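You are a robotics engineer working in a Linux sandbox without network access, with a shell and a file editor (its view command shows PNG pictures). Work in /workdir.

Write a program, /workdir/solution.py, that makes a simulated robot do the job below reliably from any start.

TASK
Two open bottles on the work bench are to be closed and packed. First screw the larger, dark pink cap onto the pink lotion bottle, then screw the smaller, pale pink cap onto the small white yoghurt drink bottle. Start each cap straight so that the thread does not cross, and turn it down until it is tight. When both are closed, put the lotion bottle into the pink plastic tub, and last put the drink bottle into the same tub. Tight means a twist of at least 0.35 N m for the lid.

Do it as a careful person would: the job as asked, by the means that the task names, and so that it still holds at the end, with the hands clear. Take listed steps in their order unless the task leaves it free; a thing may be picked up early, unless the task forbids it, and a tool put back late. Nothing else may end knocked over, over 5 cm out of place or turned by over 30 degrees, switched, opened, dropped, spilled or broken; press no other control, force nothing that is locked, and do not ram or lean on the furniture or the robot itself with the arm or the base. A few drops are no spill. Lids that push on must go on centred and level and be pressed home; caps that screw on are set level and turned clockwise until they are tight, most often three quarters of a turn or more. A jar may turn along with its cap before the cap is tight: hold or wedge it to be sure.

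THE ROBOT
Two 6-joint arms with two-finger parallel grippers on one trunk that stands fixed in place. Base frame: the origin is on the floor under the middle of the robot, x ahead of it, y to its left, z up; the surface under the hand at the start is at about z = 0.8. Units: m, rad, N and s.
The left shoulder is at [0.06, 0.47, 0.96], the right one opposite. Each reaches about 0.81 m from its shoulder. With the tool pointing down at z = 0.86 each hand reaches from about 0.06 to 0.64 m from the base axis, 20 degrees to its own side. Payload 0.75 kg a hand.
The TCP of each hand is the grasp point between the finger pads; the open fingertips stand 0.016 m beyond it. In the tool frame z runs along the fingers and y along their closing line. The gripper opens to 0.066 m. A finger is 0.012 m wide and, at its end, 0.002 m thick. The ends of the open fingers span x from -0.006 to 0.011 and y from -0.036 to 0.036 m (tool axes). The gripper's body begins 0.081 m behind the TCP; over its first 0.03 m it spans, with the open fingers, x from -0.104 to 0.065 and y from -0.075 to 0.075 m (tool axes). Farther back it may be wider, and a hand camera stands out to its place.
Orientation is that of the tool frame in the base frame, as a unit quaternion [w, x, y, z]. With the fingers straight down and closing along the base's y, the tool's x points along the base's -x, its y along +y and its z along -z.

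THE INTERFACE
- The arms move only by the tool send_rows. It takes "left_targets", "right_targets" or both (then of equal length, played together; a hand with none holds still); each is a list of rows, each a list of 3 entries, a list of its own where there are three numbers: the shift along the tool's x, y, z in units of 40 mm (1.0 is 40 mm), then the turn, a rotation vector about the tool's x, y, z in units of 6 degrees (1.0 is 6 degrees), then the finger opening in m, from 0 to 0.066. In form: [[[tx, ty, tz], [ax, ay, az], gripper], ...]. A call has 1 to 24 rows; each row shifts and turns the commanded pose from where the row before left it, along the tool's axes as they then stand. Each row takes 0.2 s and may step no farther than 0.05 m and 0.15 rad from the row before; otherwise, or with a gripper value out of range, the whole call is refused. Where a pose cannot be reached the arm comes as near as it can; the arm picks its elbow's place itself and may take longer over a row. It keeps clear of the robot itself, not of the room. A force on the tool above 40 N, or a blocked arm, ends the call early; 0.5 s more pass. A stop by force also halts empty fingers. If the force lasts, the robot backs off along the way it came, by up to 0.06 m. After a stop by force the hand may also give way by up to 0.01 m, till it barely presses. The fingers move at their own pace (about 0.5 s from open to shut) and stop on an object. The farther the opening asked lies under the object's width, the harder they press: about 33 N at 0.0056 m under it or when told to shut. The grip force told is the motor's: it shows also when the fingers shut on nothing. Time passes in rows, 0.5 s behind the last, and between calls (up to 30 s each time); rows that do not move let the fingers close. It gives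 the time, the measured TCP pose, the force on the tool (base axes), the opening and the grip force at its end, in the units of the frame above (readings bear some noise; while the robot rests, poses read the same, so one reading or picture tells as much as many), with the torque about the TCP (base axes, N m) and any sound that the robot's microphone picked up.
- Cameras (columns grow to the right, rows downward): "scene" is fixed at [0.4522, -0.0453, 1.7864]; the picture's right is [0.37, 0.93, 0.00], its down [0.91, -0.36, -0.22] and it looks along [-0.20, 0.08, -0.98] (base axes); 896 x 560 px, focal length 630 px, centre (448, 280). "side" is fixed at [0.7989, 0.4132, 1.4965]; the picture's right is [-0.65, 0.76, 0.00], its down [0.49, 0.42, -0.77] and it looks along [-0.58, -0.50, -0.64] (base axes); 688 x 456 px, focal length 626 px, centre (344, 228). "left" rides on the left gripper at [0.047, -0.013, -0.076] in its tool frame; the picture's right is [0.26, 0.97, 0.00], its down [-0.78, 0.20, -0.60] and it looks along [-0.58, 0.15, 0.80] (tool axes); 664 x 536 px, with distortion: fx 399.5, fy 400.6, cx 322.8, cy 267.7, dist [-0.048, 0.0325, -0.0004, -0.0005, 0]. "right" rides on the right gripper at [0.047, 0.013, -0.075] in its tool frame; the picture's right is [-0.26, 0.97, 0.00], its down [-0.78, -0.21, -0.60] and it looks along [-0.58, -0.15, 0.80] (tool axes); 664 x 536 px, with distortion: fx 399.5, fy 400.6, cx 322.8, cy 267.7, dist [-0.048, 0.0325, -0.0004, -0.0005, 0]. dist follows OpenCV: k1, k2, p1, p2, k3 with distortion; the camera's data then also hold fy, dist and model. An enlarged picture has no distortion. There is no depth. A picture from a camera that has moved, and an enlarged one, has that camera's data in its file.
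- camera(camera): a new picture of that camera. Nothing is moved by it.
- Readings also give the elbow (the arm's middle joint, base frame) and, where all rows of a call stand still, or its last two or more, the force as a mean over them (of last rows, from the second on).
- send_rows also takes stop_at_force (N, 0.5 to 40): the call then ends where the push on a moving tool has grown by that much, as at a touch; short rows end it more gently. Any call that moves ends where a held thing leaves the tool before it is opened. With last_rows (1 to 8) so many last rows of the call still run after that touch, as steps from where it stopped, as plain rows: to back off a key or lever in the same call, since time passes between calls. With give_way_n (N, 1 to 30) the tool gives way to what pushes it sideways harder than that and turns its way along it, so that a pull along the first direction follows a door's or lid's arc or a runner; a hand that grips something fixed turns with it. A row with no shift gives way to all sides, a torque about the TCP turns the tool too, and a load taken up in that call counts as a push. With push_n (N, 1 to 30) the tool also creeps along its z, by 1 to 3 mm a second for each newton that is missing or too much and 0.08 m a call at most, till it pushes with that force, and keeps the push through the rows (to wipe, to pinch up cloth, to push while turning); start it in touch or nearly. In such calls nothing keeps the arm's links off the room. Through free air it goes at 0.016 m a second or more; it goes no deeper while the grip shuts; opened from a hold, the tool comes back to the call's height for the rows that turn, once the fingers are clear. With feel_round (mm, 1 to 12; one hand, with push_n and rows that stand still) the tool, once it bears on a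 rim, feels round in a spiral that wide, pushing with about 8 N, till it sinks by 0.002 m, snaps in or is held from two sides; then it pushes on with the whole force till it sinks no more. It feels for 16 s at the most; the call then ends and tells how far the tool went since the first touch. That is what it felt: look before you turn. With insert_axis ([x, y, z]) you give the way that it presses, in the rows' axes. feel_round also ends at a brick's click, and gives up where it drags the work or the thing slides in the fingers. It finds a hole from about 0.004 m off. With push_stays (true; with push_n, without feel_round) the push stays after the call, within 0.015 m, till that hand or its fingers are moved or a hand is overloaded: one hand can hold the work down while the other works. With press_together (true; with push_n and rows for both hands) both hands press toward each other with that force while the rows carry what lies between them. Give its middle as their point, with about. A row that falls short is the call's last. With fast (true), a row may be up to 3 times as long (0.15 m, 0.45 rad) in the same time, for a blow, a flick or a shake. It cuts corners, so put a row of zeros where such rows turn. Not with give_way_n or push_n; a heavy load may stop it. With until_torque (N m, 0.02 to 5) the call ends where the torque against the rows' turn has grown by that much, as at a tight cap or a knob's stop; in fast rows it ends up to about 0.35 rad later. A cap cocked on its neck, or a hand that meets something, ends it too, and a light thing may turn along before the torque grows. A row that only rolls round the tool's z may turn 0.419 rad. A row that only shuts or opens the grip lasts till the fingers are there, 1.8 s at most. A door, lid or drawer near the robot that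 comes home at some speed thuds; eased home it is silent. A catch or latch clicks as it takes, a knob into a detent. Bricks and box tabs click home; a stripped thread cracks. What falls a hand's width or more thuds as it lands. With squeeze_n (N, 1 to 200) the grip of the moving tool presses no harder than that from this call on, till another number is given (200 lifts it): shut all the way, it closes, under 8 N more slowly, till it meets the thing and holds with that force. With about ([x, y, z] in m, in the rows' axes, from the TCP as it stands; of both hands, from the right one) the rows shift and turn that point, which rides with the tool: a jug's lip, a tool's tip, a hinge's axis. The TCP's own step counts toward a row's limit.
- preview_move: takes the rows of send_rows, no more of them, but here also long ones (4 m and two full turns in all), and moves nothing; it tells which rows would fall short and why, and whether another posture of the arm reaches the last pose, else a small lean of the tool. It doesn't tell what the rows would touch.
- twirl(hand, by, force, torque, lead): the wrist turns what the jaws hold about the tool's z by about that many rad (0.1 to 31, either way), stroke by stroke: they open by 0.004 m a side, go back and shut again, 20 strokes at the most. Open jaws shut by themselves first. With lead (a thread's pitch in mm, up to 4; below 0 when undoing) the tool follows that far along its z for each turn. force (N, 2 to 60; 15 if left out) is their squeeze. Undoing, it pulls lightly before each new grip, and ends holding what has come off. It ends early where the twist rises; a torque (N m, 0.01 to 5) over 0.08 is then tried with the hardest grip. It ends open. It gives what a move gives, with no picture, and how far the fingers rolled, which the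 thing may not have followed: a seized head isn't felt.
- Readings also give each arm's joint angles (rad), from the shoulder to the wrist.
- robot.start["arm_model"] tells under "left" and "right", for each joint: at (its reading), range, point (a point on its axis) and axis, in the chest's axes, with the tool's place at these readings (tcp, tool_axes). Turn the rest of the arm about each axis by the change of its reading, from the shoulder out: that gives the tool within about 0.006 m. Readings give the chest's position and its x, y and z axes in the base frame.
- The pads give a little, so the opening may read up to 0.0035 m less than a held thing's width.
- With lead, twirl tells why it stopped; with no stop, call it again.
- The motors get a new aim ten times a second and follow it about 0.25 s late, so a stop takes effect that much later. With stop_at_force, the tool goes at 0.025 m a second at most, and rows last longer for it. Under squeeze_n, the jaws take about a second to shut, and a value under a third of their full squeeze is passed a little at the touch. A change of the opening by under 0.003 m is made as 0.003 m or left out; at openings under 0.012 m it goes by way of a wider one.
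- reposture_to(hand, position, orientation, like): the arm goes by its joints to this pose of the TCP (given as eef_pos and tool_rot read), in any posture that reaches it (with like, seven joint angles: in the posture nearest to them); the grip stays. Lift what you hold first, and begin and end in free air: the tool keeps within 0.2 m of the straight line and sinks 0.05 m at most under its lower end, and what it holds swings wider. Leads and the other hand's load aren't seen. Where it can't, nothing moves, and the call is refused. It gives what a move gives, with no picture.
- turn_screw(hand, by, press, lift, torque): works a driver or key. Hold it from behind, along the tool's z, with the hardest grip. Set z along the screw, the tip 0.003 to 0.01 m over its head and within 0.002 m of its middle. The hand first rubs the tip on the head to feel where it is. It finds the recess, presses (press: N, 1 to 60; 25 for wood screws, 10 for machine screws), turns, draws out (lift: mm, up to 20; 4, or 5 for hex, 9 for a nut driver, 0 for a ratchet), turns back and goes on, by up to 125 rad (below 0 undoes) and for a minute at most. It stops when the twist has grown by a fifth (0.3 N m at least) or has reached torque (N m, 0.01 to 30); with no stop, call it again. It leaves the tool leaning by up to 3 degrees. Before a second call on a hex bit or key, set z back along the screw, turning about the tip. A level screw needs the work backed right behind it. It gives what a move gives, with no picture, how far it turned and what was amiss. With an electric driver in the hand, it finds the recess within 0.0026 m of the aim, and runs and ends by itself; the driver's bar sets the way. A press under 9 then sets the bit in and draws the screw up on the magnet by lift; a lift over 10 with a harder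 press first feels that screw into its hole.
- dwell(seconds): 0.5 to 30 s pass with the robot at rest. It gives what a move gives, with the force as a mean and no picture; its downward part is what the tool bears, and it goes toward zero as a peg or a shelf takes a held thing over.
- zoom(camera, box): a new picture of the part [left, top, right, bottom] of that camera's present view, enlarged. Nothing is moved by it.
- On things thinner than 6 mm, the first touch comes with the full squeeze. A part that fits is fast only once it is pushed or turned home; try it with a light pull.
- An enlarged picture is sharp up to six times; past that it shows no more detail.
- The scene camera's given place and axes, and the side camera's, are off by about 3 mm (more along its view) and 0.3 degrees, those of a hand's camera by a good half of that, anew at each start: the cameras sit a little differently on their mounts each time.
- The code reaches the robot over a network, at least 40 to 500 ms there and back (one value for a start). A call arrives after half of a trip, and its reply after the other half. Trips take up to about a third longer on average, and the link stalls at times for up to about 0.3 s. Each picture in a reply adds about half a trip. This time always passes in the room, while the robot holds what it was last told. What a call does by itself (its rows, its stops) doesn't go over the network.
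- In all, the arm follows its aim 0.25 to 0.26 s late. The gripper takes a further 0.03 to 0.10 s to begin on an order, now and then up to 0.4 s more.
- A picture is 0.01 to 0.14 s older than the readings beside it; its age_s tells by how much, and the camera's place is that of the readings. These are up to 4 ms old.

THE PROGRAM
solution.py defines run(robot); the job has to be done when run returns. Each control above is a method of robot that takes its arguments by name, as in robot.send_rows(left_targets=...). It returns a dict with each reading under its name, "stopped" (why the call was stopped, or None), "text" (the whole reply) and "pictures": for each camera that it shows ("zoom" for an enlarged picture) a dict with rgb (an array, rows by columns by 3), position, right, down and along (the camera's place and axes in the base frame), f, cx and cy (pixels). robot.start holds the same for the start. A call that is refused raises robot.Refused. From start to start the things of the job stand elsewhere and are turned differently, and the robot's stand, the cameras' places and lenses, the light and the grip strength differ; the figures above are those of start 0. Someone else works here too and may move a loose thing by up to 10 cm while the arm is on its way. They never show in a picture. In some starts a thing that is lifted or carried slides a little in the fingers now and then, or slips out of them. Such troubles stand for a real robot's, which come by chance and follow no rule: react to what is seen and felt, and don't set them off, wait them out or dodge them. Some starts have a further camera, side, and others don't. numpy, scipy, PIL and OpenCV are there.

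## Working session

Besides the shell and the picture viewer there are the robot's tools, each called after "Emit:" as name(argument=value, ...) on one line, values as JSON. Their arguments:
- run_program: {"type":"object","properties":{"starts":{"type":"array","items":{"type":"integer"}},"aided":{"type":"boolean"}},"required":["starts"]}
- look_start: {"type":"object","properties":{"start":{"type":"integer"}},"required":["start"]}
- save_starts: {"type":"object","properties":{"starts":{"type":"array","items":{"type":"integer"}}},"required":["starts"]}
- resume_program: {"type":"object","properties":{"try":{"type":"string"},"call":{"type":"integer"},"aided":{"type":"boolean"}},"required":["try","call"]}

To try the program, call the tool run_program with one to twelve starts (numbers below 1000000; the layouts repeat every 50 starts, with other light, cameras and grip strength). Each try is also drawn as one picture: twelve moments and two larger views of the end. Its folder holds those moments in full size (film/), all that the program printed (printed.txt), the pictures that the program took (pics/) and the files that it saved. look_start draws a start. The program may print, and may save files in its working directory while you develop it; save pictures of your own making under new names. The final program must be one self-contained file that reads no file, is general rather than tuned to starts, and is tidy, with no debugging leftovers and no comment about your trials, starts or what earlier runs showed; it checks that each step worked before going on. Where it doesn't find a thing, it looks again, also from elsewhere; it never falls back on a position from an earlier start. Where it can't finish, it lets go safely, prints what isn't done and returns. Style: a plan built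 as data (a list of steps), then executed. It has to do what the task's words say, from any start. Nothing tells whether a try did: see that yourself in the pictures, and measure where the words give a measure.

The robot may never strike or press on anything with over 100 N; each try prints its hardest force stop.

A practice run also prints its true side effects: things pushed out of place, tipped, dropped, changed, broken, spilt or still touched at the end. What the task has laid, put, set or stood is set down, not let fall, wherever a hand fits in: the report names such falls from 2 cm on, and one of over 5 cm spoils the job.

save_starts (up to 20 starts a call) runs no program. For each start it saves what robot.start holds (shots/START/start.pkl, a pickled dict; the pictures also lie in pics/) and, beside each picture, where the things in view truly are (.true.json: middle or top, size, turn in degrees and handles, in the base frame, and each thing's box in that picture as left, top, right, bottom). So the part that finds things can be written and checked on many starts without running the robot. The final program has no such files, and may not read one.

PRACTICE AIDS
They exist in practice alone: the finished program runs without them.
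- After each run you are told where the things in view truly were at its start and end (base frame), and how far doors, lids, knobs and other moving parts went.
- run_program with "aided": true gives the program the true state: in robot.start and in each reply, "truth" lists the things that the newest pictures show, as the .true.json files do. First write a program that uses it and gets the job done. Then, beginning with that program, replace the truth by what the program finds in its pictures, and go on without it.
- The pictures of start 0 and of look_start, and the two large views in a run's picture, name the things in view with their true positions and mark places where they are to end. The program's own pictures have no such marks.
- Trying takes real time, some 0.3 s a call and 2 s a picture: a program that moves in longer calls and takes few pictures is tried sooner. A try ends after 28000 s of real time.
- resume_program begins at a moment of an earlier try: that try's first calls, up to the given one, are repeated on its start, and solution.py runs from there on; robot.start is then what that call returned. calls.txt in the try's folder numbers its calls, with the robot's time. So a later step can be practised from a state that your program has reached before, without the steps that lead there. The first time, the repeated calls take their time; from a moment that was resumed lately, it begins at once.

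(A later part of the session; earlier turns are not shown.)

```bash
cd /workdir && wc -l src/*.py && cat src/10_geometry.py src/20_shapes.py
```

```text
  158 src/10_geometry.py
  247 src/20_shapes.py
  100 src/30_estimate.py
  243 src/40_vision.py
  111 src/50_arm.py
  101 src/60_world.py
  156 src/70_motion.py
 1116 total
"""Screw the caps onto the lotion bottle and the drink bottle, then pack both into the tub.

The things are found by laying their known outlines over the edges in the pictures. One estimate
holds their places together with the errors of the arms' readings and of the cameras, so that each
picture also tells where the hand truly is. The job itself is the list PLAN at the end of the file.
Lengths are in metres, except in the tables of shapes, which are in millimetres.
"""
import itertools
from dataclasses import dataclass

import cv2
import numpy as np
from scipy.spatial.transform import Rotation

BENCH = 0.8
STAND_TOP, STAND_FRONT = 0.832, 0.2
UP = np.array([0.0, 0.0, 1.0])
SIDE = {"left": 1.0, "right": -1.0}


class Trouble(Exception):
    """A step has not worked, and has to be tried anew or given up."""


# ---------------------------------------------------------------- frames

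def unit(vectors):
    vectors = np.asarray(vectors, float)
    return vectors / np.maximum(np.linalg.norm(vectors, axis=-1, keepdims=True), 1e-12)


def turned(rotation_vector):
    return cv2.Rodrigues(np.asarray(rotation_vector, float))[0]


def turn_of(axes):
    return Rotation.from_matrix(axes).as_rotvec()


def about_y(angle):
    c, s = np.cos(angle), np.sin(angle)
    return np.array([[c, 0, s], [0, 1, 0], [-s, 0, c]])


def about_z(angle):
    c, s = np.cos(angle), np.sin(angle)
    return np.array([[c, -s, 0], [s, c, 0], [0, 0, 1]])


def wrapped(angle):
    return (angle + np.pi) % (2 * np.pi) - np.pi


def frame(position=(0, 0, 0), axes=np.eye(3)):
    pose = np.eye(4)
    pose[:3, :3], pose[:3, 3] = axes, position
    return pose


def inverse(pose):
    return frame(-pose[:3, 3] @ pose[:3, :3], pose[:3, :3].T)


def outward(pose, points):
    """Points given in a frame, as its parent sees them."""
    return points @ pose[:3, :3].T + pose[:3, 3]


def inward(pose, points):
    """Points given in a frame's parent, as the frame sees them."""
    return (points - pose[:3, 3]) @ pose[:3, :3]


def moved(pose, step):
    """The pose shifted by step[:3] and turned about its own origin by step[3:], in outer axes."""
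    step = np.r_[step, np.zeros(6 - len(step))]
    return frame(pose[:3, 3] + step[:3], turned(step[3:]) @ pose[:3, :3])


def step_between(start, end):
    return np.r_[end[:3, 3] - start[:3, 3], turn_of(end[:3, :3] @ start[:3, :3].T)]


def lever(offset):
    """Carries a small motion over to a point that lies at this offset on the same body."""
    x, y, z = offset
    matrix = np.eye(6)
    matrix[:3, 3:] = [[0, z, -y], [-z, 0, x], [y, -x, 0]]
    return matrix


def tilt_of(pose):
    return np.arccos(np.clip(pose[2, 2], -1, 1))


def pointing(heading, lean, roll=0.0):
    """Tool axes that lean from straight down toward a heading; at roll 0 the camera is below."""
    return about_z(heading) @ about_y(np.pi - lean) @ about_z(roll)


# ---------------------------------------------------------------- the arm's joints

UPPER_ARM, ARM_BEND, FOREARM, HAND_LENGTH = 0.30585, 0.19595, 0.3, 0.1998
JOINT_LOW = np.array([-2.95, -1.75, 0.1, -2.95, -1.77, -2.95])
JOINT_HIGH = np.array([2.95, 1.17, 3.0, 2.95, 2.12, 2.95])
PARKED = np.array([0.1, -0.4, 1.5, 0.0, 1.7, 0.0])


def shoulder_of(hand):
    return np.array([0.06, 0.47 * SIDE[hand], 0.96])


def links(hand, joints):
    """The tool's pose, and a point on each joint's axis with that axis."""
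    mirror = -SIDE[hand]
    shoulder, waist = shoulder_of(hand), about_z(mirror * joints[0])
    elbow = shoulder + waist @ about_y(joints[1] + ARM_BEND)[:, 2] * UPPER_ARM
    forearm = waist @ about_y(joints[1] + joints[2]) @ about_z(mirror * joints[3])
    wrist = elbow + forearm[:, 2] * FOREARM
    axes = forearm @ about_y(joints[4]) @ about_z(mirror * joints[5])
    return (frame(wrist + axes[:, 2] * HAND_LENGTH, axes),
            np.array([shoulder, shoulder, elbow, wrist, wrist, wrist]),
            np.array([mirror * UP, waist[:, 1], waist[:, 1], mirror * forearm[:, 2],
                      forearm[:, 1], mirror * axes[:, 2]]))


def joint_motions(hand, joints, point):
    """How each joint moves and turns a point that rides with the tool, one column a joint."""
    _, pivots, axes = links(hand, joints)
    return np.c_[np.cross(axes, point - pivots), axes].T


def wrist_reach(hand, pose):
    return np.linalg.norm(pose[:3, 3] - pose[:3, 2] * HAND_LENGTH - shoulder_of(hand))


def joints_for(hand, pose, like=PARKED):
    """The joint angles nearest to `like` that give this pose, or None if it is out of reach."""
    mirror, reach = -SIDE[hand], wrist_reach(hand, pose)
    if not 0.15 < reach < UPPER_ARM + FOREARM - 0.002:
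        return None
    x, y, z = pose[:3, 3] - pose[:3, 2] * HAND_LENGTH - shoulder_of(hand)
    heading, slope = np.arctan2(y, x), np.arctan2(np.hypot(x, y), z)
    upper = slope - np.arccos((reach**2 + UPPER_ARM**2 - FOREARM**2) / (2 * reach * UPPER_ARM))
    fore = slope + np.arccos((reach**2 + FOREARM**2 - UPPER_ARM**2) / (2 * reach * FOREARM))
    rest = (about_z(heading) @ about_y(fore)).T @ pose[:3, :3]
    choices = [np.array([mirror * heading, upper - ARM_BEND, fore - upper + ARM_BEND,
                         mirror * np.arctan2(flip * rest[1, 2], flip * rest[0, 2]),
                         flip * np.arccos(np.clip(rest[2, 2], -1, 1)),
                         mirror * np.arctan2(flip * rest[2, 1], -flip * rest[2, 0])])
               for flip in (1, -1)]
    return min(choices, key=lambda joints: abs(joints[3] - like[3]))


def within_limits(joints, margin=0.0):
    return joints is not None and bool(np.all((joints > JOINT_LOW + margin) & (joints < JOINT_HIGH - margin)))


# ---------------------------------------------------------------- shapes

# The way in which the colour changes along an edge's normal, in the channels of a View:
# (not wooden, pink, bright). An outline takes its kind from what lies behind it.
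ANY, TO_WOOD = (0, 0, 0), (-0.6, -1, 0)
PINKER, PALER, BRIGHTER, DARKER = (0, 1, 0), (0, -1, 0), (0, 0, 1), (0, 0, -1)
CIRCLE = np.linspace(-np.pi, np.pi, 120, endpoint=False)


def edge_table(points, normals, change, line):
    """Rows of: point, normal of the plane through edge and eye, colour change, number of the line."""
    return np.c_[points, normals, np.tile((*change, line), (len(points), 1))]


def on_circle(radius, height, angles):
    return np.stack(np.broadcast_arrays(radius * np.cos(angles), radius * np.sin(angles), height), -1)


def corner(radius, height, rounding, first, last):
    angles = np.radians(np.linspace(first, last, 8))
    return list(zip(radius + rounding * np.cos(angles), height + rounding * np.sin(angles)))


class Round:
    """A turned shape that stands on its origin.

    profile: (radius, height) from the foot up. rings: (radius, height, colour change upward), where
    TO_WOOD stands for a sharp end of the shape. paint: (radius, height, least and most pink).
    """

    def __init__(self, profile, rings, paint):
        self.profile = np.array(profile, float) / 1000
        self.radius, self.height = self.profile.max(0)
        self.rings = [(radius / 1000, height / 1000, change) for radius, height, change in rings]
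        self.paint = np.array(paint, float) / (1000, 1000, 1, 1)
        run = np.r_[0, np.cumsum(np.linalg.norm(np.diff(self.profile, axis=0), axis=1))]
        fine = np.stack([np.interp(np.arange(0, run[-1], 0.0004), run, c) for c in self.profile.T], 1)
        self.surface = np.c_[fine, unit(np.gradient(fine, axis=0)[:, ::-1] * (1, -1))]

    def distance(self, points):
        height = points[..., 2]
        side = np.hypot(points[..., 0], points[..., 1]) - np.interp(height, *self.profile.T[::-1])
        end = np.abs(height - self.height / 2) - self.height / 2
        return np.hypot(np.maximum(side, 0), np.maximum(end, 0)) + np.minimum(np.maximum(side, end), 0)

    def hull(self):
        heights = np.linspace(0, self.height, int(self.height / 0.012) + 2)[:, None]
        return on_circle(np.interp(heights, *self.profile.T[::-1]), heights, CIRCLE[::8]).reshape(-1, 3)

    def open_to(self, points, eye):
        along = unit(eye - points)[:, None] * np.geomspace(0.0015, 0.13, 20)[:, None]
        return self.distance(points[:, None] + along).min(1) > -0.0004

    def skin(self, eye):
        rows = np.repeat(self.paint, 20, 0)
        points = on_circle(rows[:, 0], rows[:, 1], np.tile(CIRCLE[::6], len(self.paint)))
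        return np.c_[points, rows[:, 2:]][self.open_to(points, eye)]

    def silhouette(self, eye):
        """Where the line of sight grazes the surface."""
        radius, height, out, up = self.surface.T
        fixed, swing = out * radius + up * (height - eye[2]), out * np.hypot(eye[0], eye[1])
        rows = np.flatnonzero(np.abs(fixed) < 0.999 * np.abs(swing))
        angles = np.arccos(fixed[rows] / swing[rows])
        facing = fixed[:, None] - swing[:, None] * np.cos(CIRCLE)
        row, column = np.nonzero(facing[:-1] * facing[1:] < 0)
        rows = np.r_[rows, rows, row + facing[row, column] / (facing[row, column] - facing[row + 1, column])]
        angles = np.r_[angles, -angles, CIRCLE[column]] + np.arctan2(eye[1], eye[0])
        radius, height, out, up = (np.interp(rows, np.arange(len(c)), c) for c in self.surface.T)
        return edge_table(on_circle(radius, height, angles), unit(on_circle(out, up, angles)), TO_WOOD, 0)

    def edges(self, eye):
        spokes = on_circle(1.0, 0.0, CIRCLE)
        tables = [self.silhouette(eye)]
        for line, (radius, height, change) in enumerate(self.rings, 1):
            points = on_circle(radius, height, CIRCLE)
            normals = unit(np.cross(points - eye, np.cross(UP, spokes)))
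            normals *= np.sign(normals[:, 2:])
            front = (unit(eye - points) * spokes).sum(1)
            if change == TO_WOOD:
                normals *= np.sign((normals * spokes).sum(1))[:, None]
                shown = (front < 0) == ((height > self.height / 2) == (eye[2] > height))
            else:
                shown = front > 0.08
            tables.append(edge_table(points, normals, change, line)[shown])
        table = np.vstack(tables)
        table = table[self.open_to(table[:, :3], eye)]
        behind = unit(table[:, :3] - eye)[:, None] * np.geomspace(0.0015, 0.13, 20)[:, None]
        on_itself = self.distance((table[:, :3] + 0.0007 * table[:, 3:6])[:, None] + behind).min(1) < 0
        table[on_itself & (table[:, 6] != 0), 6:9] = ANY
        return table[~(on_itself & (table[:, 9] == 0))]


class Tub:
    """An open box with rounded corners and sloping walls that stands on its origin."""

    height, floor, wall, radius = 0.152, 0.004, 0.003, 0.102
    foot, top = np.array([0.0775, 0.0425, 0.015]), np.array([0.0925, 0.0575, 0.0238])
    pink = (0.4, 0.9)

    def section(self, height):
        """Where the corners' centres lie at a height, and their radius."""
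        sizes = self.foot + (self.top - self.foot) * np.clip(np.asarray(height)[..., None] / self.height, 0, 1)
        return sizes[..., :2] - sizes[..., 2:], sizes[..., 2]

    def beside(self, points):
        """How far points lie outside the walls' outer face."""
        half, rounding = self.section(points[..., 2])
        gap = np.abs(points[..., :2]) - half
        return np.linalg.norm(np.maximum(gap, 0), axis=-1) + np.minimum(gap.max(-1), 0) - rounding

    def distance(self, points):
        side = np.abs(self.beside(points) + self.wall / 2) - self.wall / 2
        over = points[..., 2] - self.height
        return np.where(over > 0, np.hypot(np.maximum(side, 0), over), side)

    def loop(self, height, inset=0.0):
        """Points round the wall at a height, and the level outward direction at each."""
        half, rounding = self.section(height)
        points, spokes = [], []
        for quarter, sign in enumerate(np.array([(1, 1), (-1, 1), (-1, -1), (1, -1)])):
            out = on_circle(1.0, 0.0, (quarter + np.linspace(0, 1, 9)) * np.pi / 2)
            bend = np.r_[half * sign, height] + out * (rounding - inset)
            run = np.cross(UP, out[-1]) * 2 * half[quarter % 2]
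            share = np.linspace(0, 1, 20 if quarter % 2 else 36)[1:-1, None]
            points += [bend, bend[-1] + share * run]
            spokes += [out, np.tile(out[-1], (len(share), 1))]
        return np.vstack(points), np.vstack(spokes)

    def hull(self):
        return np.vstack([self.loop(height)[0][::3] for height in (0, self.height)])

    def skin(self, eye):
        points = np.vstack([self.loop(height, 0.008)[0][::6] for height in (0.02, self.height - 0.01)])
        return np.c_[points, np.tile(self.pink, (len(points), 1))]

    def edges(self, eye):
        (rim, spokes), foot = self.loop(self.height), self.loop(0.002)[0]
        tangents = np.cross(UP, spokes)
        faces = unit(np.cross(tangents, rim - foot))
        front = ((eye - rim) * faces).sum(1) > 0
        upper = ~front if eye[2] > self.height else front

        def line(points, away, shown, change, number):
            normals = unit(np.cross(points - eye, tangents))
            normals *= np.sign((normals * away).sum(1))[:, None]
            return edge_table(points, normals, change, number)[shown]

        tables = [line(rim, rim - foot, upper, TO_WOOD, 0), line(foot, foot - rim, front, TO_WOOD, 1)]
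        if eye[2] > self.height:
            tables.append(line(self.loop(self.height, self.wall)[0], spokes, front, BRIGHTER, 2))
        for i in np.flatnonzero(front != np.roll(front, 1)):
            points = foot[i] + np.linspace(0.1, 0.9, 30)[:, None] * (rim[i] - foot[i])
            normal = unit(np.cross(rim[i] - eye, rim[i] - foot[i]))
            tables.append(edge_table(points, np.tile(normal * np.sign(normal @ spokes[i]), (30, 1)), TO_WOOD, 3))
        return np.vstack(tables)


LOTION = Round(
    corner(21, 4, 4, -90, 0) + [(25, 17.9), (25.25, 18), (25.25, 68), (25, 68.1), (25, 77), (24.7, 80), (23.5, 82.6),
                                (21.4, 85), (19.1, 87.4), (16.8, 90.3), (16, 92), (16, 93.7), (18.5, 93.9),
                                (18.8, 95), (18.5, 96.2), (16, 96.4), (16, 116)],
    rings=[(16, 116, TO_WOOD), (14.85, 116.5, DARKER), (25.25, 68, PALER), (25.3, 64.5, PINKER),
           (25.25, 21.5, PALER), (25.3, 18, PINKER), (16, 96.3, PALER), (18.7, 94, PINKER)],
    paint=[(25, 73, 0.15, 0.35), (21.4, 85, 0.15, 0.35), (17.5, 96.3, 0.35, 1.1), (16, 108, 0.15, 0.4)])
DRINK = Round(
    corner(19, 4, 4, -90, 0) + [(23.3, 5), (23.3, 22), (22.8, 27), (21.3, 33), (20.6, 38), (20.65, 42), (21.7, 48),
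                                (23.15, 55), (23.3, 57), (23.3, 68.5), (22.8, 69), (22.1, 72), (19.95, 77),
                                (15, 88), (14.1, 90.5), (14, 92), (14, 103)],
    rings=[(14, 102.9, TO_WOOD), (14, 102.9, DARKER), (23.3, 68.7, PALER), (23.3, 5, PINKER)],
    paint=[(20, 77, -0.05, 0.13), (16.8, 84, -0.05, 0.13), (14, 97, -0.05, 0.17)])
BIG_CAP = Round(
    [(19.2, 0), (19, 18.5)] + corner(17.8, 18.8, 1.2, 0, 90),
    rings=[(19.1, 0.3, TO_WOOD), (18.55, 19.4, BRIGHTER)],
    paint=[(6, 20, 0.55, 1.5), (15, 20, 0.55, 1.5), (19.1, 10, 0.55, 1.5)])
SMALL_CAP = Round(
    [(16.85, 0), (16.75, 4)] + corner(14.2, 7.8, 2.2, 0, 90),
    rings=[(16.85, 0.15, TO_WOOD), (15.5, 9.4, BRIGHTER)],
    paint=[(5, 10, 0.33, 0.7), (12, 10, 0.33, 0.7), (16.75, 4, 0.33, 0.7)])
TUB = Tub()

# The hand as tapering blocks in the tool frame: two cuts (z, least x, most x, least y, most y) each.
# A finger's y counts outward from half the opening.
FINGER_BLOCKS = [((15.7, -1.5, 8.5, 0, 2), (-22, -16, 16.1, 3, 18.2)),
                 ((-22, -16, 16.1, 3, 18.2), (-50, -28, 22, 5, 28)),
                 ((-50, -28, 22, 5, 28), (-75, -28, 22, 5, 30))]
PALM_BLOCKS = [((-75, -35, 22, -75, 75), (-98, -35, 22, -75, 75)),
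               ((-98, -40, 14, -24, 24), (-138, -40, 14, -24, 24)),
               ((-97, -117, -40, -22, 22), (-140, -117, -40, -22, 22)),
               ((-68, 22, 66, -26, 26), (-94, 22, 66, -26, 26)),
               ((-138, -32, 32, -32, 32), (-225, -32, 32, -32, 32))]
FINGER_CORNERS = np.array([(-1.44, -0.07, 15.7), (8.5, -0.07, 15.7), (8.5, 1.9, 15.7), (-1.44, 1.9, 15.7),
                           (-14.7, 3.54, -22), (15, 3, -22), (16.1, 18.2, -22), (-16, 17, -22)]) / 1000
FINGERTIP, FULL_OPENING, LINK_RADIUS = 0.0157, 0.066, 0.04


def block_points(block, spacing=10):
    """Points all over the faces of a block."""
    near, far = np.array(block, float)
    sizes = (far[2] - far[1], far[4] - far[3], near[0] - far[0])
    u, v, w = (c.ravel() for c in np.meshgrid(*(np.linspace(0, 1, int(size / spacing) + 2) for size in sizes)))
    z, x0, x1, y0, y1 = (near + w[:, None] * (far - near)).T
    on_face = (u % 1 == 0) | (v % 1 == 0) | (w % 1 == 0)
    return np.c_[x0 + u * (x1 - x0), y0 + v * (y1 - y0), z][on_face] / 1000


FINGER_PARTS = [block_points(block) for block in FINGER_BLOCKS]
PALM_PARTS = [block_points(block) for block in PALM_BLOCKS]


class Hand:
    """The gripper's shape in the tool frame, at some opening."""

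    def __init__(self, opening):
        self.opening = opening
        self.parts = [self.finger(part, side) for part in FINGER_PARTS for side in (1, -1)] + PALM_PARTS

    def finger(self, points, side):
        return (points + (0, self.opening / 2, 0)) * (1, side, 1)

    def hull(self):
        return np.vstack(self.parts)

    def distance(self, points):
        x, y, z = np.moveaxis(points * 1000, -1, 0)
        nearest = np.inf
        for blocks, across in ((FINGER_BLOCKS, np.abs(y) - self.opening * 500), (PALM_BLOCKS, y)):
            for near, far in blocks:
                x0, x1, y0, y1 = (np.interp(z, (far[0], near[0]), (far[i], near[i])) for i in range(1, 5))
                gaps = np.maximum([x0 - x, y0 - across, far[0] - z], [x - x1, across - y1, z - near[0]])
                nearest = np.minimum(nearest, np.linalg.norm(np.maximum(gaps, 0), axis=0) + np.minimum(gaps.max(0), 0))
        return nearest / 1000

    def edges(self, eye):
        """The outlines of the two fingers' ends."""
        tables = []
        for side, i, j in itertools.product((1, -1), range(4), (0, 1)):
            corners = self.finger(FINGER_CORNERS, side)
            start, end = corners[i], corners[(i + 1) % 4 if j else i + 4]
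            normal = unit(np.cross(start - eye, end - eye))
            normal *= np.sign(normal @ (start - corners.mean(0)))
            if ((corners - start) @ normal).max() < 1e-5:
                points = np.linspace(start, end, int(np.linalg.norm(end - start) / 0.001) + 1)[1:-1]
                tables.append(edge_table(points, np.tile(normal, (len(points), 1)), BRIGHTER, 0))
        return np.vstack(tables)
```

```bash
cd /workdir && cat src/30_estimate.py src/40_vision.py
```

```text
# ---------------------------------------------------------------- what is where, and how surely

def spreads(shift, turn):
    """A covariance of pose from standard deviations of shift (m) and turn (degrees)."""
    return np.diag(np.r_[np.broadcast_to(shift, 3), np.radians(np.broadcast_to(turn, 3))] ** 2)


FIXED_CAMERA_ERROR = spreads(0.004, 0.35)
HAND_CAMERA_ERROR = spreads(0.0015, 0.15)
JOINT_ERROR = np.diag([0.015, 0.02, 0.025, 0.06, 0.06, 0.1]) ** 2
TOOL_SLACK = spreads(0.0018, (0.5, 0.5, 0.8))
OUTLINE_ERROR = spreads(0.00015, 0.15)
ON_BENCH = spreads((0.05, 0.05, 0.0002), (0.05, 0.05, 8))


class Body:
    """A frame with an estimated place in its parent, or in the room if it has none."""

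    def __init__(self, estimate, name, shape=None, parent=None, place=None, error=ON_BENCH):
        self.name, self.shape, self.parent, self.place = name, shape, parent, place
        self.estimate, self.span = estimate, estimate.enrol(self, error)

    def pose(self):
        return self.parent.pose() @ self.place if self.parent else self.place

    def motions(self, point):
        """How each estimated error moves and turns a point of this body."""
        matrix = self.parent.motions(point) if self.parent else np.zeros((6, len(self.estimate.covariance)))
        axes = self.parent.pose()[:3, :3] if self.parent else np.eye(3)
        matrix[:, self.span] = lever(point - self.pose()[:3, 3]) @ np.kron(np.eye(2), axes)
        return matrix

    def nudge(self, step):
        if self.place is not None:
            self.place = moved(self.place, step)

    def settle(self, parent, place, error):
        """Start afresh with a new parent and place."""
        self.parent, self.place = parent, place
        self.estimate.fade(self, 0.0, error)


class Joints(Body):
    """An arm's end by its joint readings, whose errors are estimated."""

    def __init__(self, estimate, hand):
        super().__init__(estimate, hand + " joints", error=JOINT_ERROR)
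        self.hand, self.read, self.offsets = hand, PARKED, np.zeros(6)

    def pose(self):
        return links(self.hand, self.read + self.offsets)[0]

    def motions(self, point):
        matrix = np.zeros((6, len(self.estimate.covariance)))
        matrix[:, self.span] = joint_motions(self.hand, self.read + self.offsets, point)
        return matrix

    def nudge(self, step):
        self.offsets = self.offsets + step


class Estimate:
    """A Kalman filter over the errors of all bodies."""

    def __init__(self):
        self.bodies, self.covariance = [], np.zeros((0, 0))

    def enrol(self, body, error):
        self.bodies.append(body)
        self.covariance = np.pad(self.covariance, (0, 6))
        self.covariance[-6:, -6:] = error
        return slice(6 * len(self.bodies) - 6, 6 * len(self.bodies))

    def fade(self, body, kept, added):
        self.covariance[body.span] *= kept
        self.covariance[:, body.span] *= kept
        self.covariance[body.span, body.span] += added

    def relative(self, thing, camera):
        """How the errors move a thing as a camera sees it, and the covariance of that motion."""
        pose = thing.pose()
        motions = thing.motions(pose[:3, 3]) - camera.motions(pose[:3, 3])
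        from_top = lever(-pose[:3, 2] * getattr(thing.shape, "height", 0.0))
        return motions, motions @ self.covariance @ motions.T + from_top @ OUTLINE_ERROR @ from_top.T

    def correct(self, thing, camera, seen, remaining):
        """Take in that the camera sees the thing at a pose, with the covariance that remains."""
        seen = inverse(camera.pose()) @ seen
        motions, expected = self.relative(thing, camera)
        gain = self.covariance @ motions.T @ np.linalg.inv(expected)
        total = np.zeros(len(gain))
        for _ in range(4):
            step = gain @ (step_between(thing.pose(), camera.pose() @ seen) + motions @ total) - total
            total += step
            for body in self.bodies:
                body.nudge(step[body.span])
        self.covariance -= gain @ (expected - remaining) @ gain.T
        self.covariance = (self.covariance + self.covariance.T) / 2


# ---------------------------------------------------------------- pictures

# From relative changes of red, green and blue to the channels: not wooden, pink, bright.
CHANNELS = np.array([(0, -3, 3), (1, -2, 1), (1 / 3, 1 / 3, 1 / 3)], np.float32).T
BLACK = 15.0
CLEAR_BENCH = np.array([(0.25, -0.3), (0.6, 0.22)])


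def camera_pose(picture):
    axes = np.array([picture["right"], picture["down"], picture["along"]], float).T
    return frame(picture["position"], Rotation.from_matrix(axes).as_matrix())


def sample(image, pixels):
    flat = pixels.reshape(-1, 2).astype(np.float32)
    padded = np.pad(flat, ((0, -len(flat) % 1024), (0, 0))).reshape(-1, 1024, 2)
    values = cv2.remap(image, padded, None, cv2.INTER_LINEAR, borderMode=cv2.BORDER_REPLICATE)
    return values.reshape(-1, *image.shape[2:])[:len(flat)].reshape(*pixels.shape[:-1], *image.shape[2:])


class View:
    """One picture, with the body of the camera that took it."""

    def __init__(self, picture, camera, wood):
        self.camera, self.pose = camera, camera.pose()
        self.focal = np.array([picture["f"], picture.get("fy", picture["f"])])
        self.centre = np.array([picture["cx"], picture["cy"]]) - 0.5
        self.lens = np.array(picture.get("dist", np.zeros(5)), float)
        self.colours = cv2.GaussianBlur(picture["rgb"].astype(np.float32), (0, 0), 0.7) + BLACK
        self.size = np.array(self.colours.shape[1::-1])
        self.robot_range = np.full(self.colours.shape[:2], 99, np.float32)
        self.wood = self.bench_colour(wood)
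        self.channels = np.log(self.colours / self.wood) @ CHANNELS
        self.smoothed = {}

    @property
    def eye(self):
        return self.pose[:3, 3]

    def project(self, points):
        """Pixels of points; those beside or behind the camera land far outside the picture."""
        ahead = inward(self.pose, points)
        flat = ahead[..., :2] / np.maximum(ahead[..., 2:], 1e-4)
        if self.lens.any():
            k1, k2, p1, p2, k3 = self.lens
            x, y = np.moveaxis(np.clip(flat, -1.6, 1.6), -1, 0)
            r2 = x * x + y * y
            scale = 1 + r2 * (k1 + r2 * (k2 + r2 * k3))
            flat = np.stack([x * scale + 2 * p1 * x * y + p2 * (r2 + 2 * x * x),
                             y * scale + p1 * (r2 + 2 * y * y) + 2 * p2 * x * y], -1)
        return np.where(ahead[..., 2:] > 1e-4, np.clip(flat * self.focal + self.centre, -9999, 9999), -9999)

    def holds(self, pixels):
        return ((pixels > 2) & (pixels < self.size - 3)).all(-1)

    def bench_colour(self, otherwise):
        x, y = np.meshgrid(*(np.arange(low, high, 0.008) for low, high in CLEAR_BENCH.T))
        pixels = self.project(np.c_[x.ravel(), y.ravel(), np.full(x.size, BENCH)])
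        red, green, blue = (colours := sample(self.colours, pixels)).T
        woody = self.holds(pixels) & (red > 0.95 * green) & (red < 1.45 * green) & (blue < 0.92 * green) & (green > 80)
        return np.median(colours[woody], 0) if woody.sum() > 100 else otherwise

    def cover(self, points, margin):
        """Mark a convex part of the robot, with a margin in metres."""
        ahead = inward(self.pose, points)
        points = points[np.abs(ahead[:, :2]).max(1) < 1.5 * ahead[:, 2]]
        if len(points) > 2:
            nearest = np.linalg.norm(points - self.eye, axis=1)
            hull = cv2.convexHull(self.project(points).round().astype(np.int32))
            layer = np.zeros(self.robot_range.shape, np.uint8)
            cv2.fillConvexPoly(layer, hull, 1)
            cv2.polylines(layer, [hull], True, 1, int(min(2 * margin * self.focal[0] / nearest.mean(), 200)) + 1)
            self.robot_range[layer > 0] = np.minimum(self.robot_range[layer > 0], nearest.min())

    def slopes(self, blur):
        """The channels' rates of change to the right and downward, over about `blur` pixels."""
        if blur not in self.smoothed:
            smooth = cv2.GaussianBlur(self.channels, (0, 0), 0.7 * blur)
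            self.smoothed[blur] = [cv2.Sobel(smooth, cv2.CV_32F, *way) * blur / 3 for way in ((1, 0), (0, 1))]
        return self.smoothed[blur]


def crossed(thing, points, directions):
    """Which rays from the points pass through a thing."""
    pose, shape = thing.pose(), thing.shape
    size = np.hypot(shape.radius, shape.height / 2)
    to_middle = outward(pose, UP * shape.height / 2) - points
    run = (to_middle * directions).sum(1)
    near = (np.linalg.norm(to_middle - run[:, None] * directions, axis=1) < size) & (run > -size)
    runs = np.maximum(run[near, None] + np.linspace(-size, size, 48), 0.003)
    along = points[near, None] + directions[near, None] * runs[..., None]
    near[near] = shape.distance(inward(pose, along)).min(1) < size / 48
    return near


class Outline:
    """The edges of a shape at a pose that a view should show, given the other things."""

    def __init__(self, view, shape, pose, others, most=240):
        table = shape.edges(inward(pose, view.eye))
        pixels = view.project(outward(pose, table[:, :3]))
        gap = max(2.0, 4 * np.ptp(np.clip(pixels, 0, view.size), axis=0).max() / most)
        table = table[np.unique(np.c_[pixels // gap, table[:, 9]], axis=0, return_index=True)[1]]
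        points, normals, change = outward(pose, table[:, :3]), table[:, 3:6] @ pose[:3, :3].T, table[:, 6:9]
        pixels, rays = view.project(points), unit(points - view.eye)
        ranges = np.linalg.norm(points - view.eye, axis=1)
        robot = sample(view.robot_range, pixels.round())
        shown = view.holds(pixels) & (robot > ranges + 0.02)
        landing = (points + rays * ((BENCH - points[:, 2:]) / np.minimum(rays[:, 2:], -1e-6)))[:, :2]
        on_wood = (robot > 9) & ((landing > CLEAR_BENCH[0]) & (landing < CLEAR_BENCH[1])).all(1)
        for other in others:
            shown &= ~crossed(other, points, -rays)
            on_wood &= ~crossed(other, points, rays)
        change[(change[:, 0] != 0) & ~on_wood] = ANY
        self.share = shown.mean()
        self.points, self.normals, self.change, self.pixels, self.ranges, rays = (
            a[shown] for a in (points, normals, change, pixels, ranges, rays))
        across = unit(view.project(self.points + 1e-4 * np.cross(self.normals, rays)) - self.pixels)[:, ::-1] * (1, -1)
        scale = ((view.project(self.points + 1e-5 * self.normals) - self.pixels) * across).sum(1) / 1e-5
        self.across, self.scale = across * np.sign(scale)[:, None], np.abs(scale)

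    def __len__(self):
        return len(self.points)

    def response(self, slope):
        """How strongly changes of colour, one row an edge point, are of the kind expected."""
        expected = (slope * self.change[:, None]).sum(-1)
        return np.where(self.change.any(1)[:, None], expected, np.linalg.norm(slope * (0.7, 0.7, 0.7), axis=-1))

    def measure(self, view, reach):
        """How many pixels from each point the likeliest edge lies, and its strength."""
        offsets = np.arange(-np.ceil(2.5 * reach) - 2, np.ceil(2.5 * reach) + 2.1, 0.5)
        lines = self.pixels[:, None] + self.across[:, None] * offsets[:, None]
        along = (self.across[:, ::-1] * (1, -1))[:, None]
        colours = sum(sample(view.colours, lines + shift * along) for shift in (-1.5, 0, 1.5))
        strength = self.response((colours[:, 4:] - colours[:, :-4]) / colours.mean(1, keepdims=True) @ CHANNELS)
        lines, offsets = lines[:, 3:-3], offsets[3:-3]
        before, here, after = strength[:, :-2], strength[:, 1:-1], strength[:, 2:]
        usable = view.holds(lines) & (sample(view.robot_range, lines.round()) > self.ranges[:, None] + 0.02)
        merit = ((here >= before) & (here > after) & usable) * np.sqrt(np.maximum(here, 0))
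        best = (np.arange(len(self)), (merit * np.exp(-0.35 * (offsets / reach) ** 2)).argmax(1))
        bend = np.minimum(before - 2 * here + after, -1e-6)[best]
        found = merit[best] > 0
        return (offsets[best[1]] + 0.25 * (before - after)[best] / bend) * found, here[best] * found


def paint_fits(view, skin, pixels):
    """From 0 to 1: how well the colour at each pixel suits the skin point that it stands for."""
    figure, pink, _ = np.moveaxis(sample(view.channels, pixels), -1, 0)
    beyond = np.maximum(np.maximum(skin[:, 3:4] - pink, pink - skin[:, 4:5]), 0)
    return np.exp(-(beyond / 0.12) ** 2) * np.clip(figure / 0.25, 0, 1)


def shown_skin(view, shape, pose, others):
    skin = shape.skin(inward(pose, view.eye))
    skin[:, :3] = points = outward(pose, skin[:, :3])
    pixels = view.project(points)
    shown = view.holds(pixels) & (sample(view.robot_range, pixels.round()) > np.linalg.norm(points - view.eye, axis=1))
    for other in others:
        shown &= ~crossed(other, points, unit(view.eye - points))
    return skin[shown]


def promise(view, shape, pose, others, steps, blur):
    """A rough score for each of many small steps from a pose."""
    outline, skin = Outline(view, shape, pose, others, most=70), shown_skin(view, shape, pose, others)
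    if len(outline) < 8:
        return np.zeros(len(steps))

    def pixels_of(points):
        return view.project(points[:, None] + steps[:, :3] + np.cross(steps[:, 3:], (points - pose[:3, 3])[:, None]))

    pixels = pixels_of(outline.points)
    slope = sum(sample(image, pixels) * outline.across[:, None, i:i + 1] for i, image in enumerate(view.slopes(blur)))
    score = (np.clip(outline.response(slope) / 0.3, -0.2, 1) * view.holds(pixels)).mean(0)
    skin = skin[::len(skin) // 24 + 1]
    return score * (0.3 + 0.7 * paint_fits(view, skin, pixels_of(skin[:, :3])).mean(0)) if len(skin) else score


@dataclass
class Match:
    """A shape laid over a view: its pose and covariance, and how well it fits."""
    pose: np.ndarray
    covariance: np.ndarray
    outline: Outline
    fit: float = 0.0
    paint: float = 0.0

    @property
    def in_view(self):
        return len(self.outline) >= 20 and self.outline.share > 0.15

    @property
    def good(self):
        return self.in_view and self.fit > 0.5 and self.paint > 0.5


def refine(view, shape, pose, others, expected, covariance, reach):
    """Draw a shape from a first pose onto the edges, held back toward the pose expected."""
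    stiffness = np.linalg.inv(covariance)
    for reach in np.r_[np.geomspace(reach, 1.5, int(2.5 * np.log(reach))), 1.2, 1.2]:
        outline = Outline(view, shape, pose, others)
        if len(outline) < 8:
            return Match(pose, covariance, outline)
        gaps, strengths = outline.measure(view, reach)
        rows = outline.scale[:, None] * np.c_[outline.normals, np.cross(outline.points - pose[:3, 3], outline.normals)]
        noise = np.hypot(0.4 * reach, 0.00015 * outline.scale)
        trust = np.clip(strengths / 0.15, 0, 1) ** 2 * min(1, 25 / len(outline)) / noise**2
        pull, step = stiffness @ step_between(pose, expected), np.zeros(6)
        for _ in range(5):
            weights = trust / (1 + ((gaps - rows @ step) / (1.5 * noise)) ** 2) ** 2
            information = rows.T @ (rows * weights[:, None]) + stiffness
            step = np.linalg.solve(information, rows.T @ (weights * gaps) + pull)
        pose = moved(pose, step)
    outline.hits = (strengths > 0.05) & (np.abs(gaps - rows @ step) < 1.5 * noise)
    outline.gaps, outline.strengths = gaps - rows @ step, strengths
    skin = shown_skin(view, shape, pose, others) if hasattr(shape, "skin") else []
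    paint = paint_fits(view, skin, view.project(skin[:, None, :3])).mean() if len(skin) > 3 else 1.0
    return Match(pose, np.linalg.inv(information), outline, outline.hits.mean(), paint)


def match_near(view, shape, expected, covariance, others):
    """Find a shape within the covariance of the pose expected."""
    middle = outward(expected, UP * shape.height / 2)
    ray, distance = unit(middle - view.eye), np.linalg.norm(middle - view.eye)
    sideways = unit(np.cross(ray, view.pose[:3, 1]))
    size, scale = np.hypot(shape.radius, shape.height / 2), view.focal[0] / distance
    to_pixels = scale * np.array([[*sideways, 0, 0, 0], [*np.cross(ray, sideways), 0, 0, 0], [0, 0, 0, *ray * size / 2]])
    to_pixels = to_pixels @ lever(middle - expected[:3, 3])
    spread = to_pixels @ covariance @ to_pixels.T
    sigmas = np.sqrt(np.diag(spread))
    if sigmas.max() < 1.5:
        return refine(view, shape, expected, others, expected, covariance, 3)
    blur = int(np.clip(max(scale * shape.radius / 8, sigmas.max() / 12), 2, 6))
    counts = np.minimum(3.5 * sigmas // blur, (40, 40, 3))
    grid = blur * np.stack(np.meshgrid(*(np.arange(-n, n + 1) for n in counts)), -1).reshape(-1, 3)
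    scaled = grid @ np.linalg.inv(spread)
    surprise = (scaled * grid).sum(1)
    steps, surprise = (scaled @ to_pixels @ covariance)[surprise < 16], surprise[surprise < 16]
    best = (promise(view, shape, expected, others, steps, blur) - 0.005 * surprise).argmax()
    return refine(view, shape, moved(expected, steps[best]), others, expected, covariance, 1.5 * blur + 2)
```

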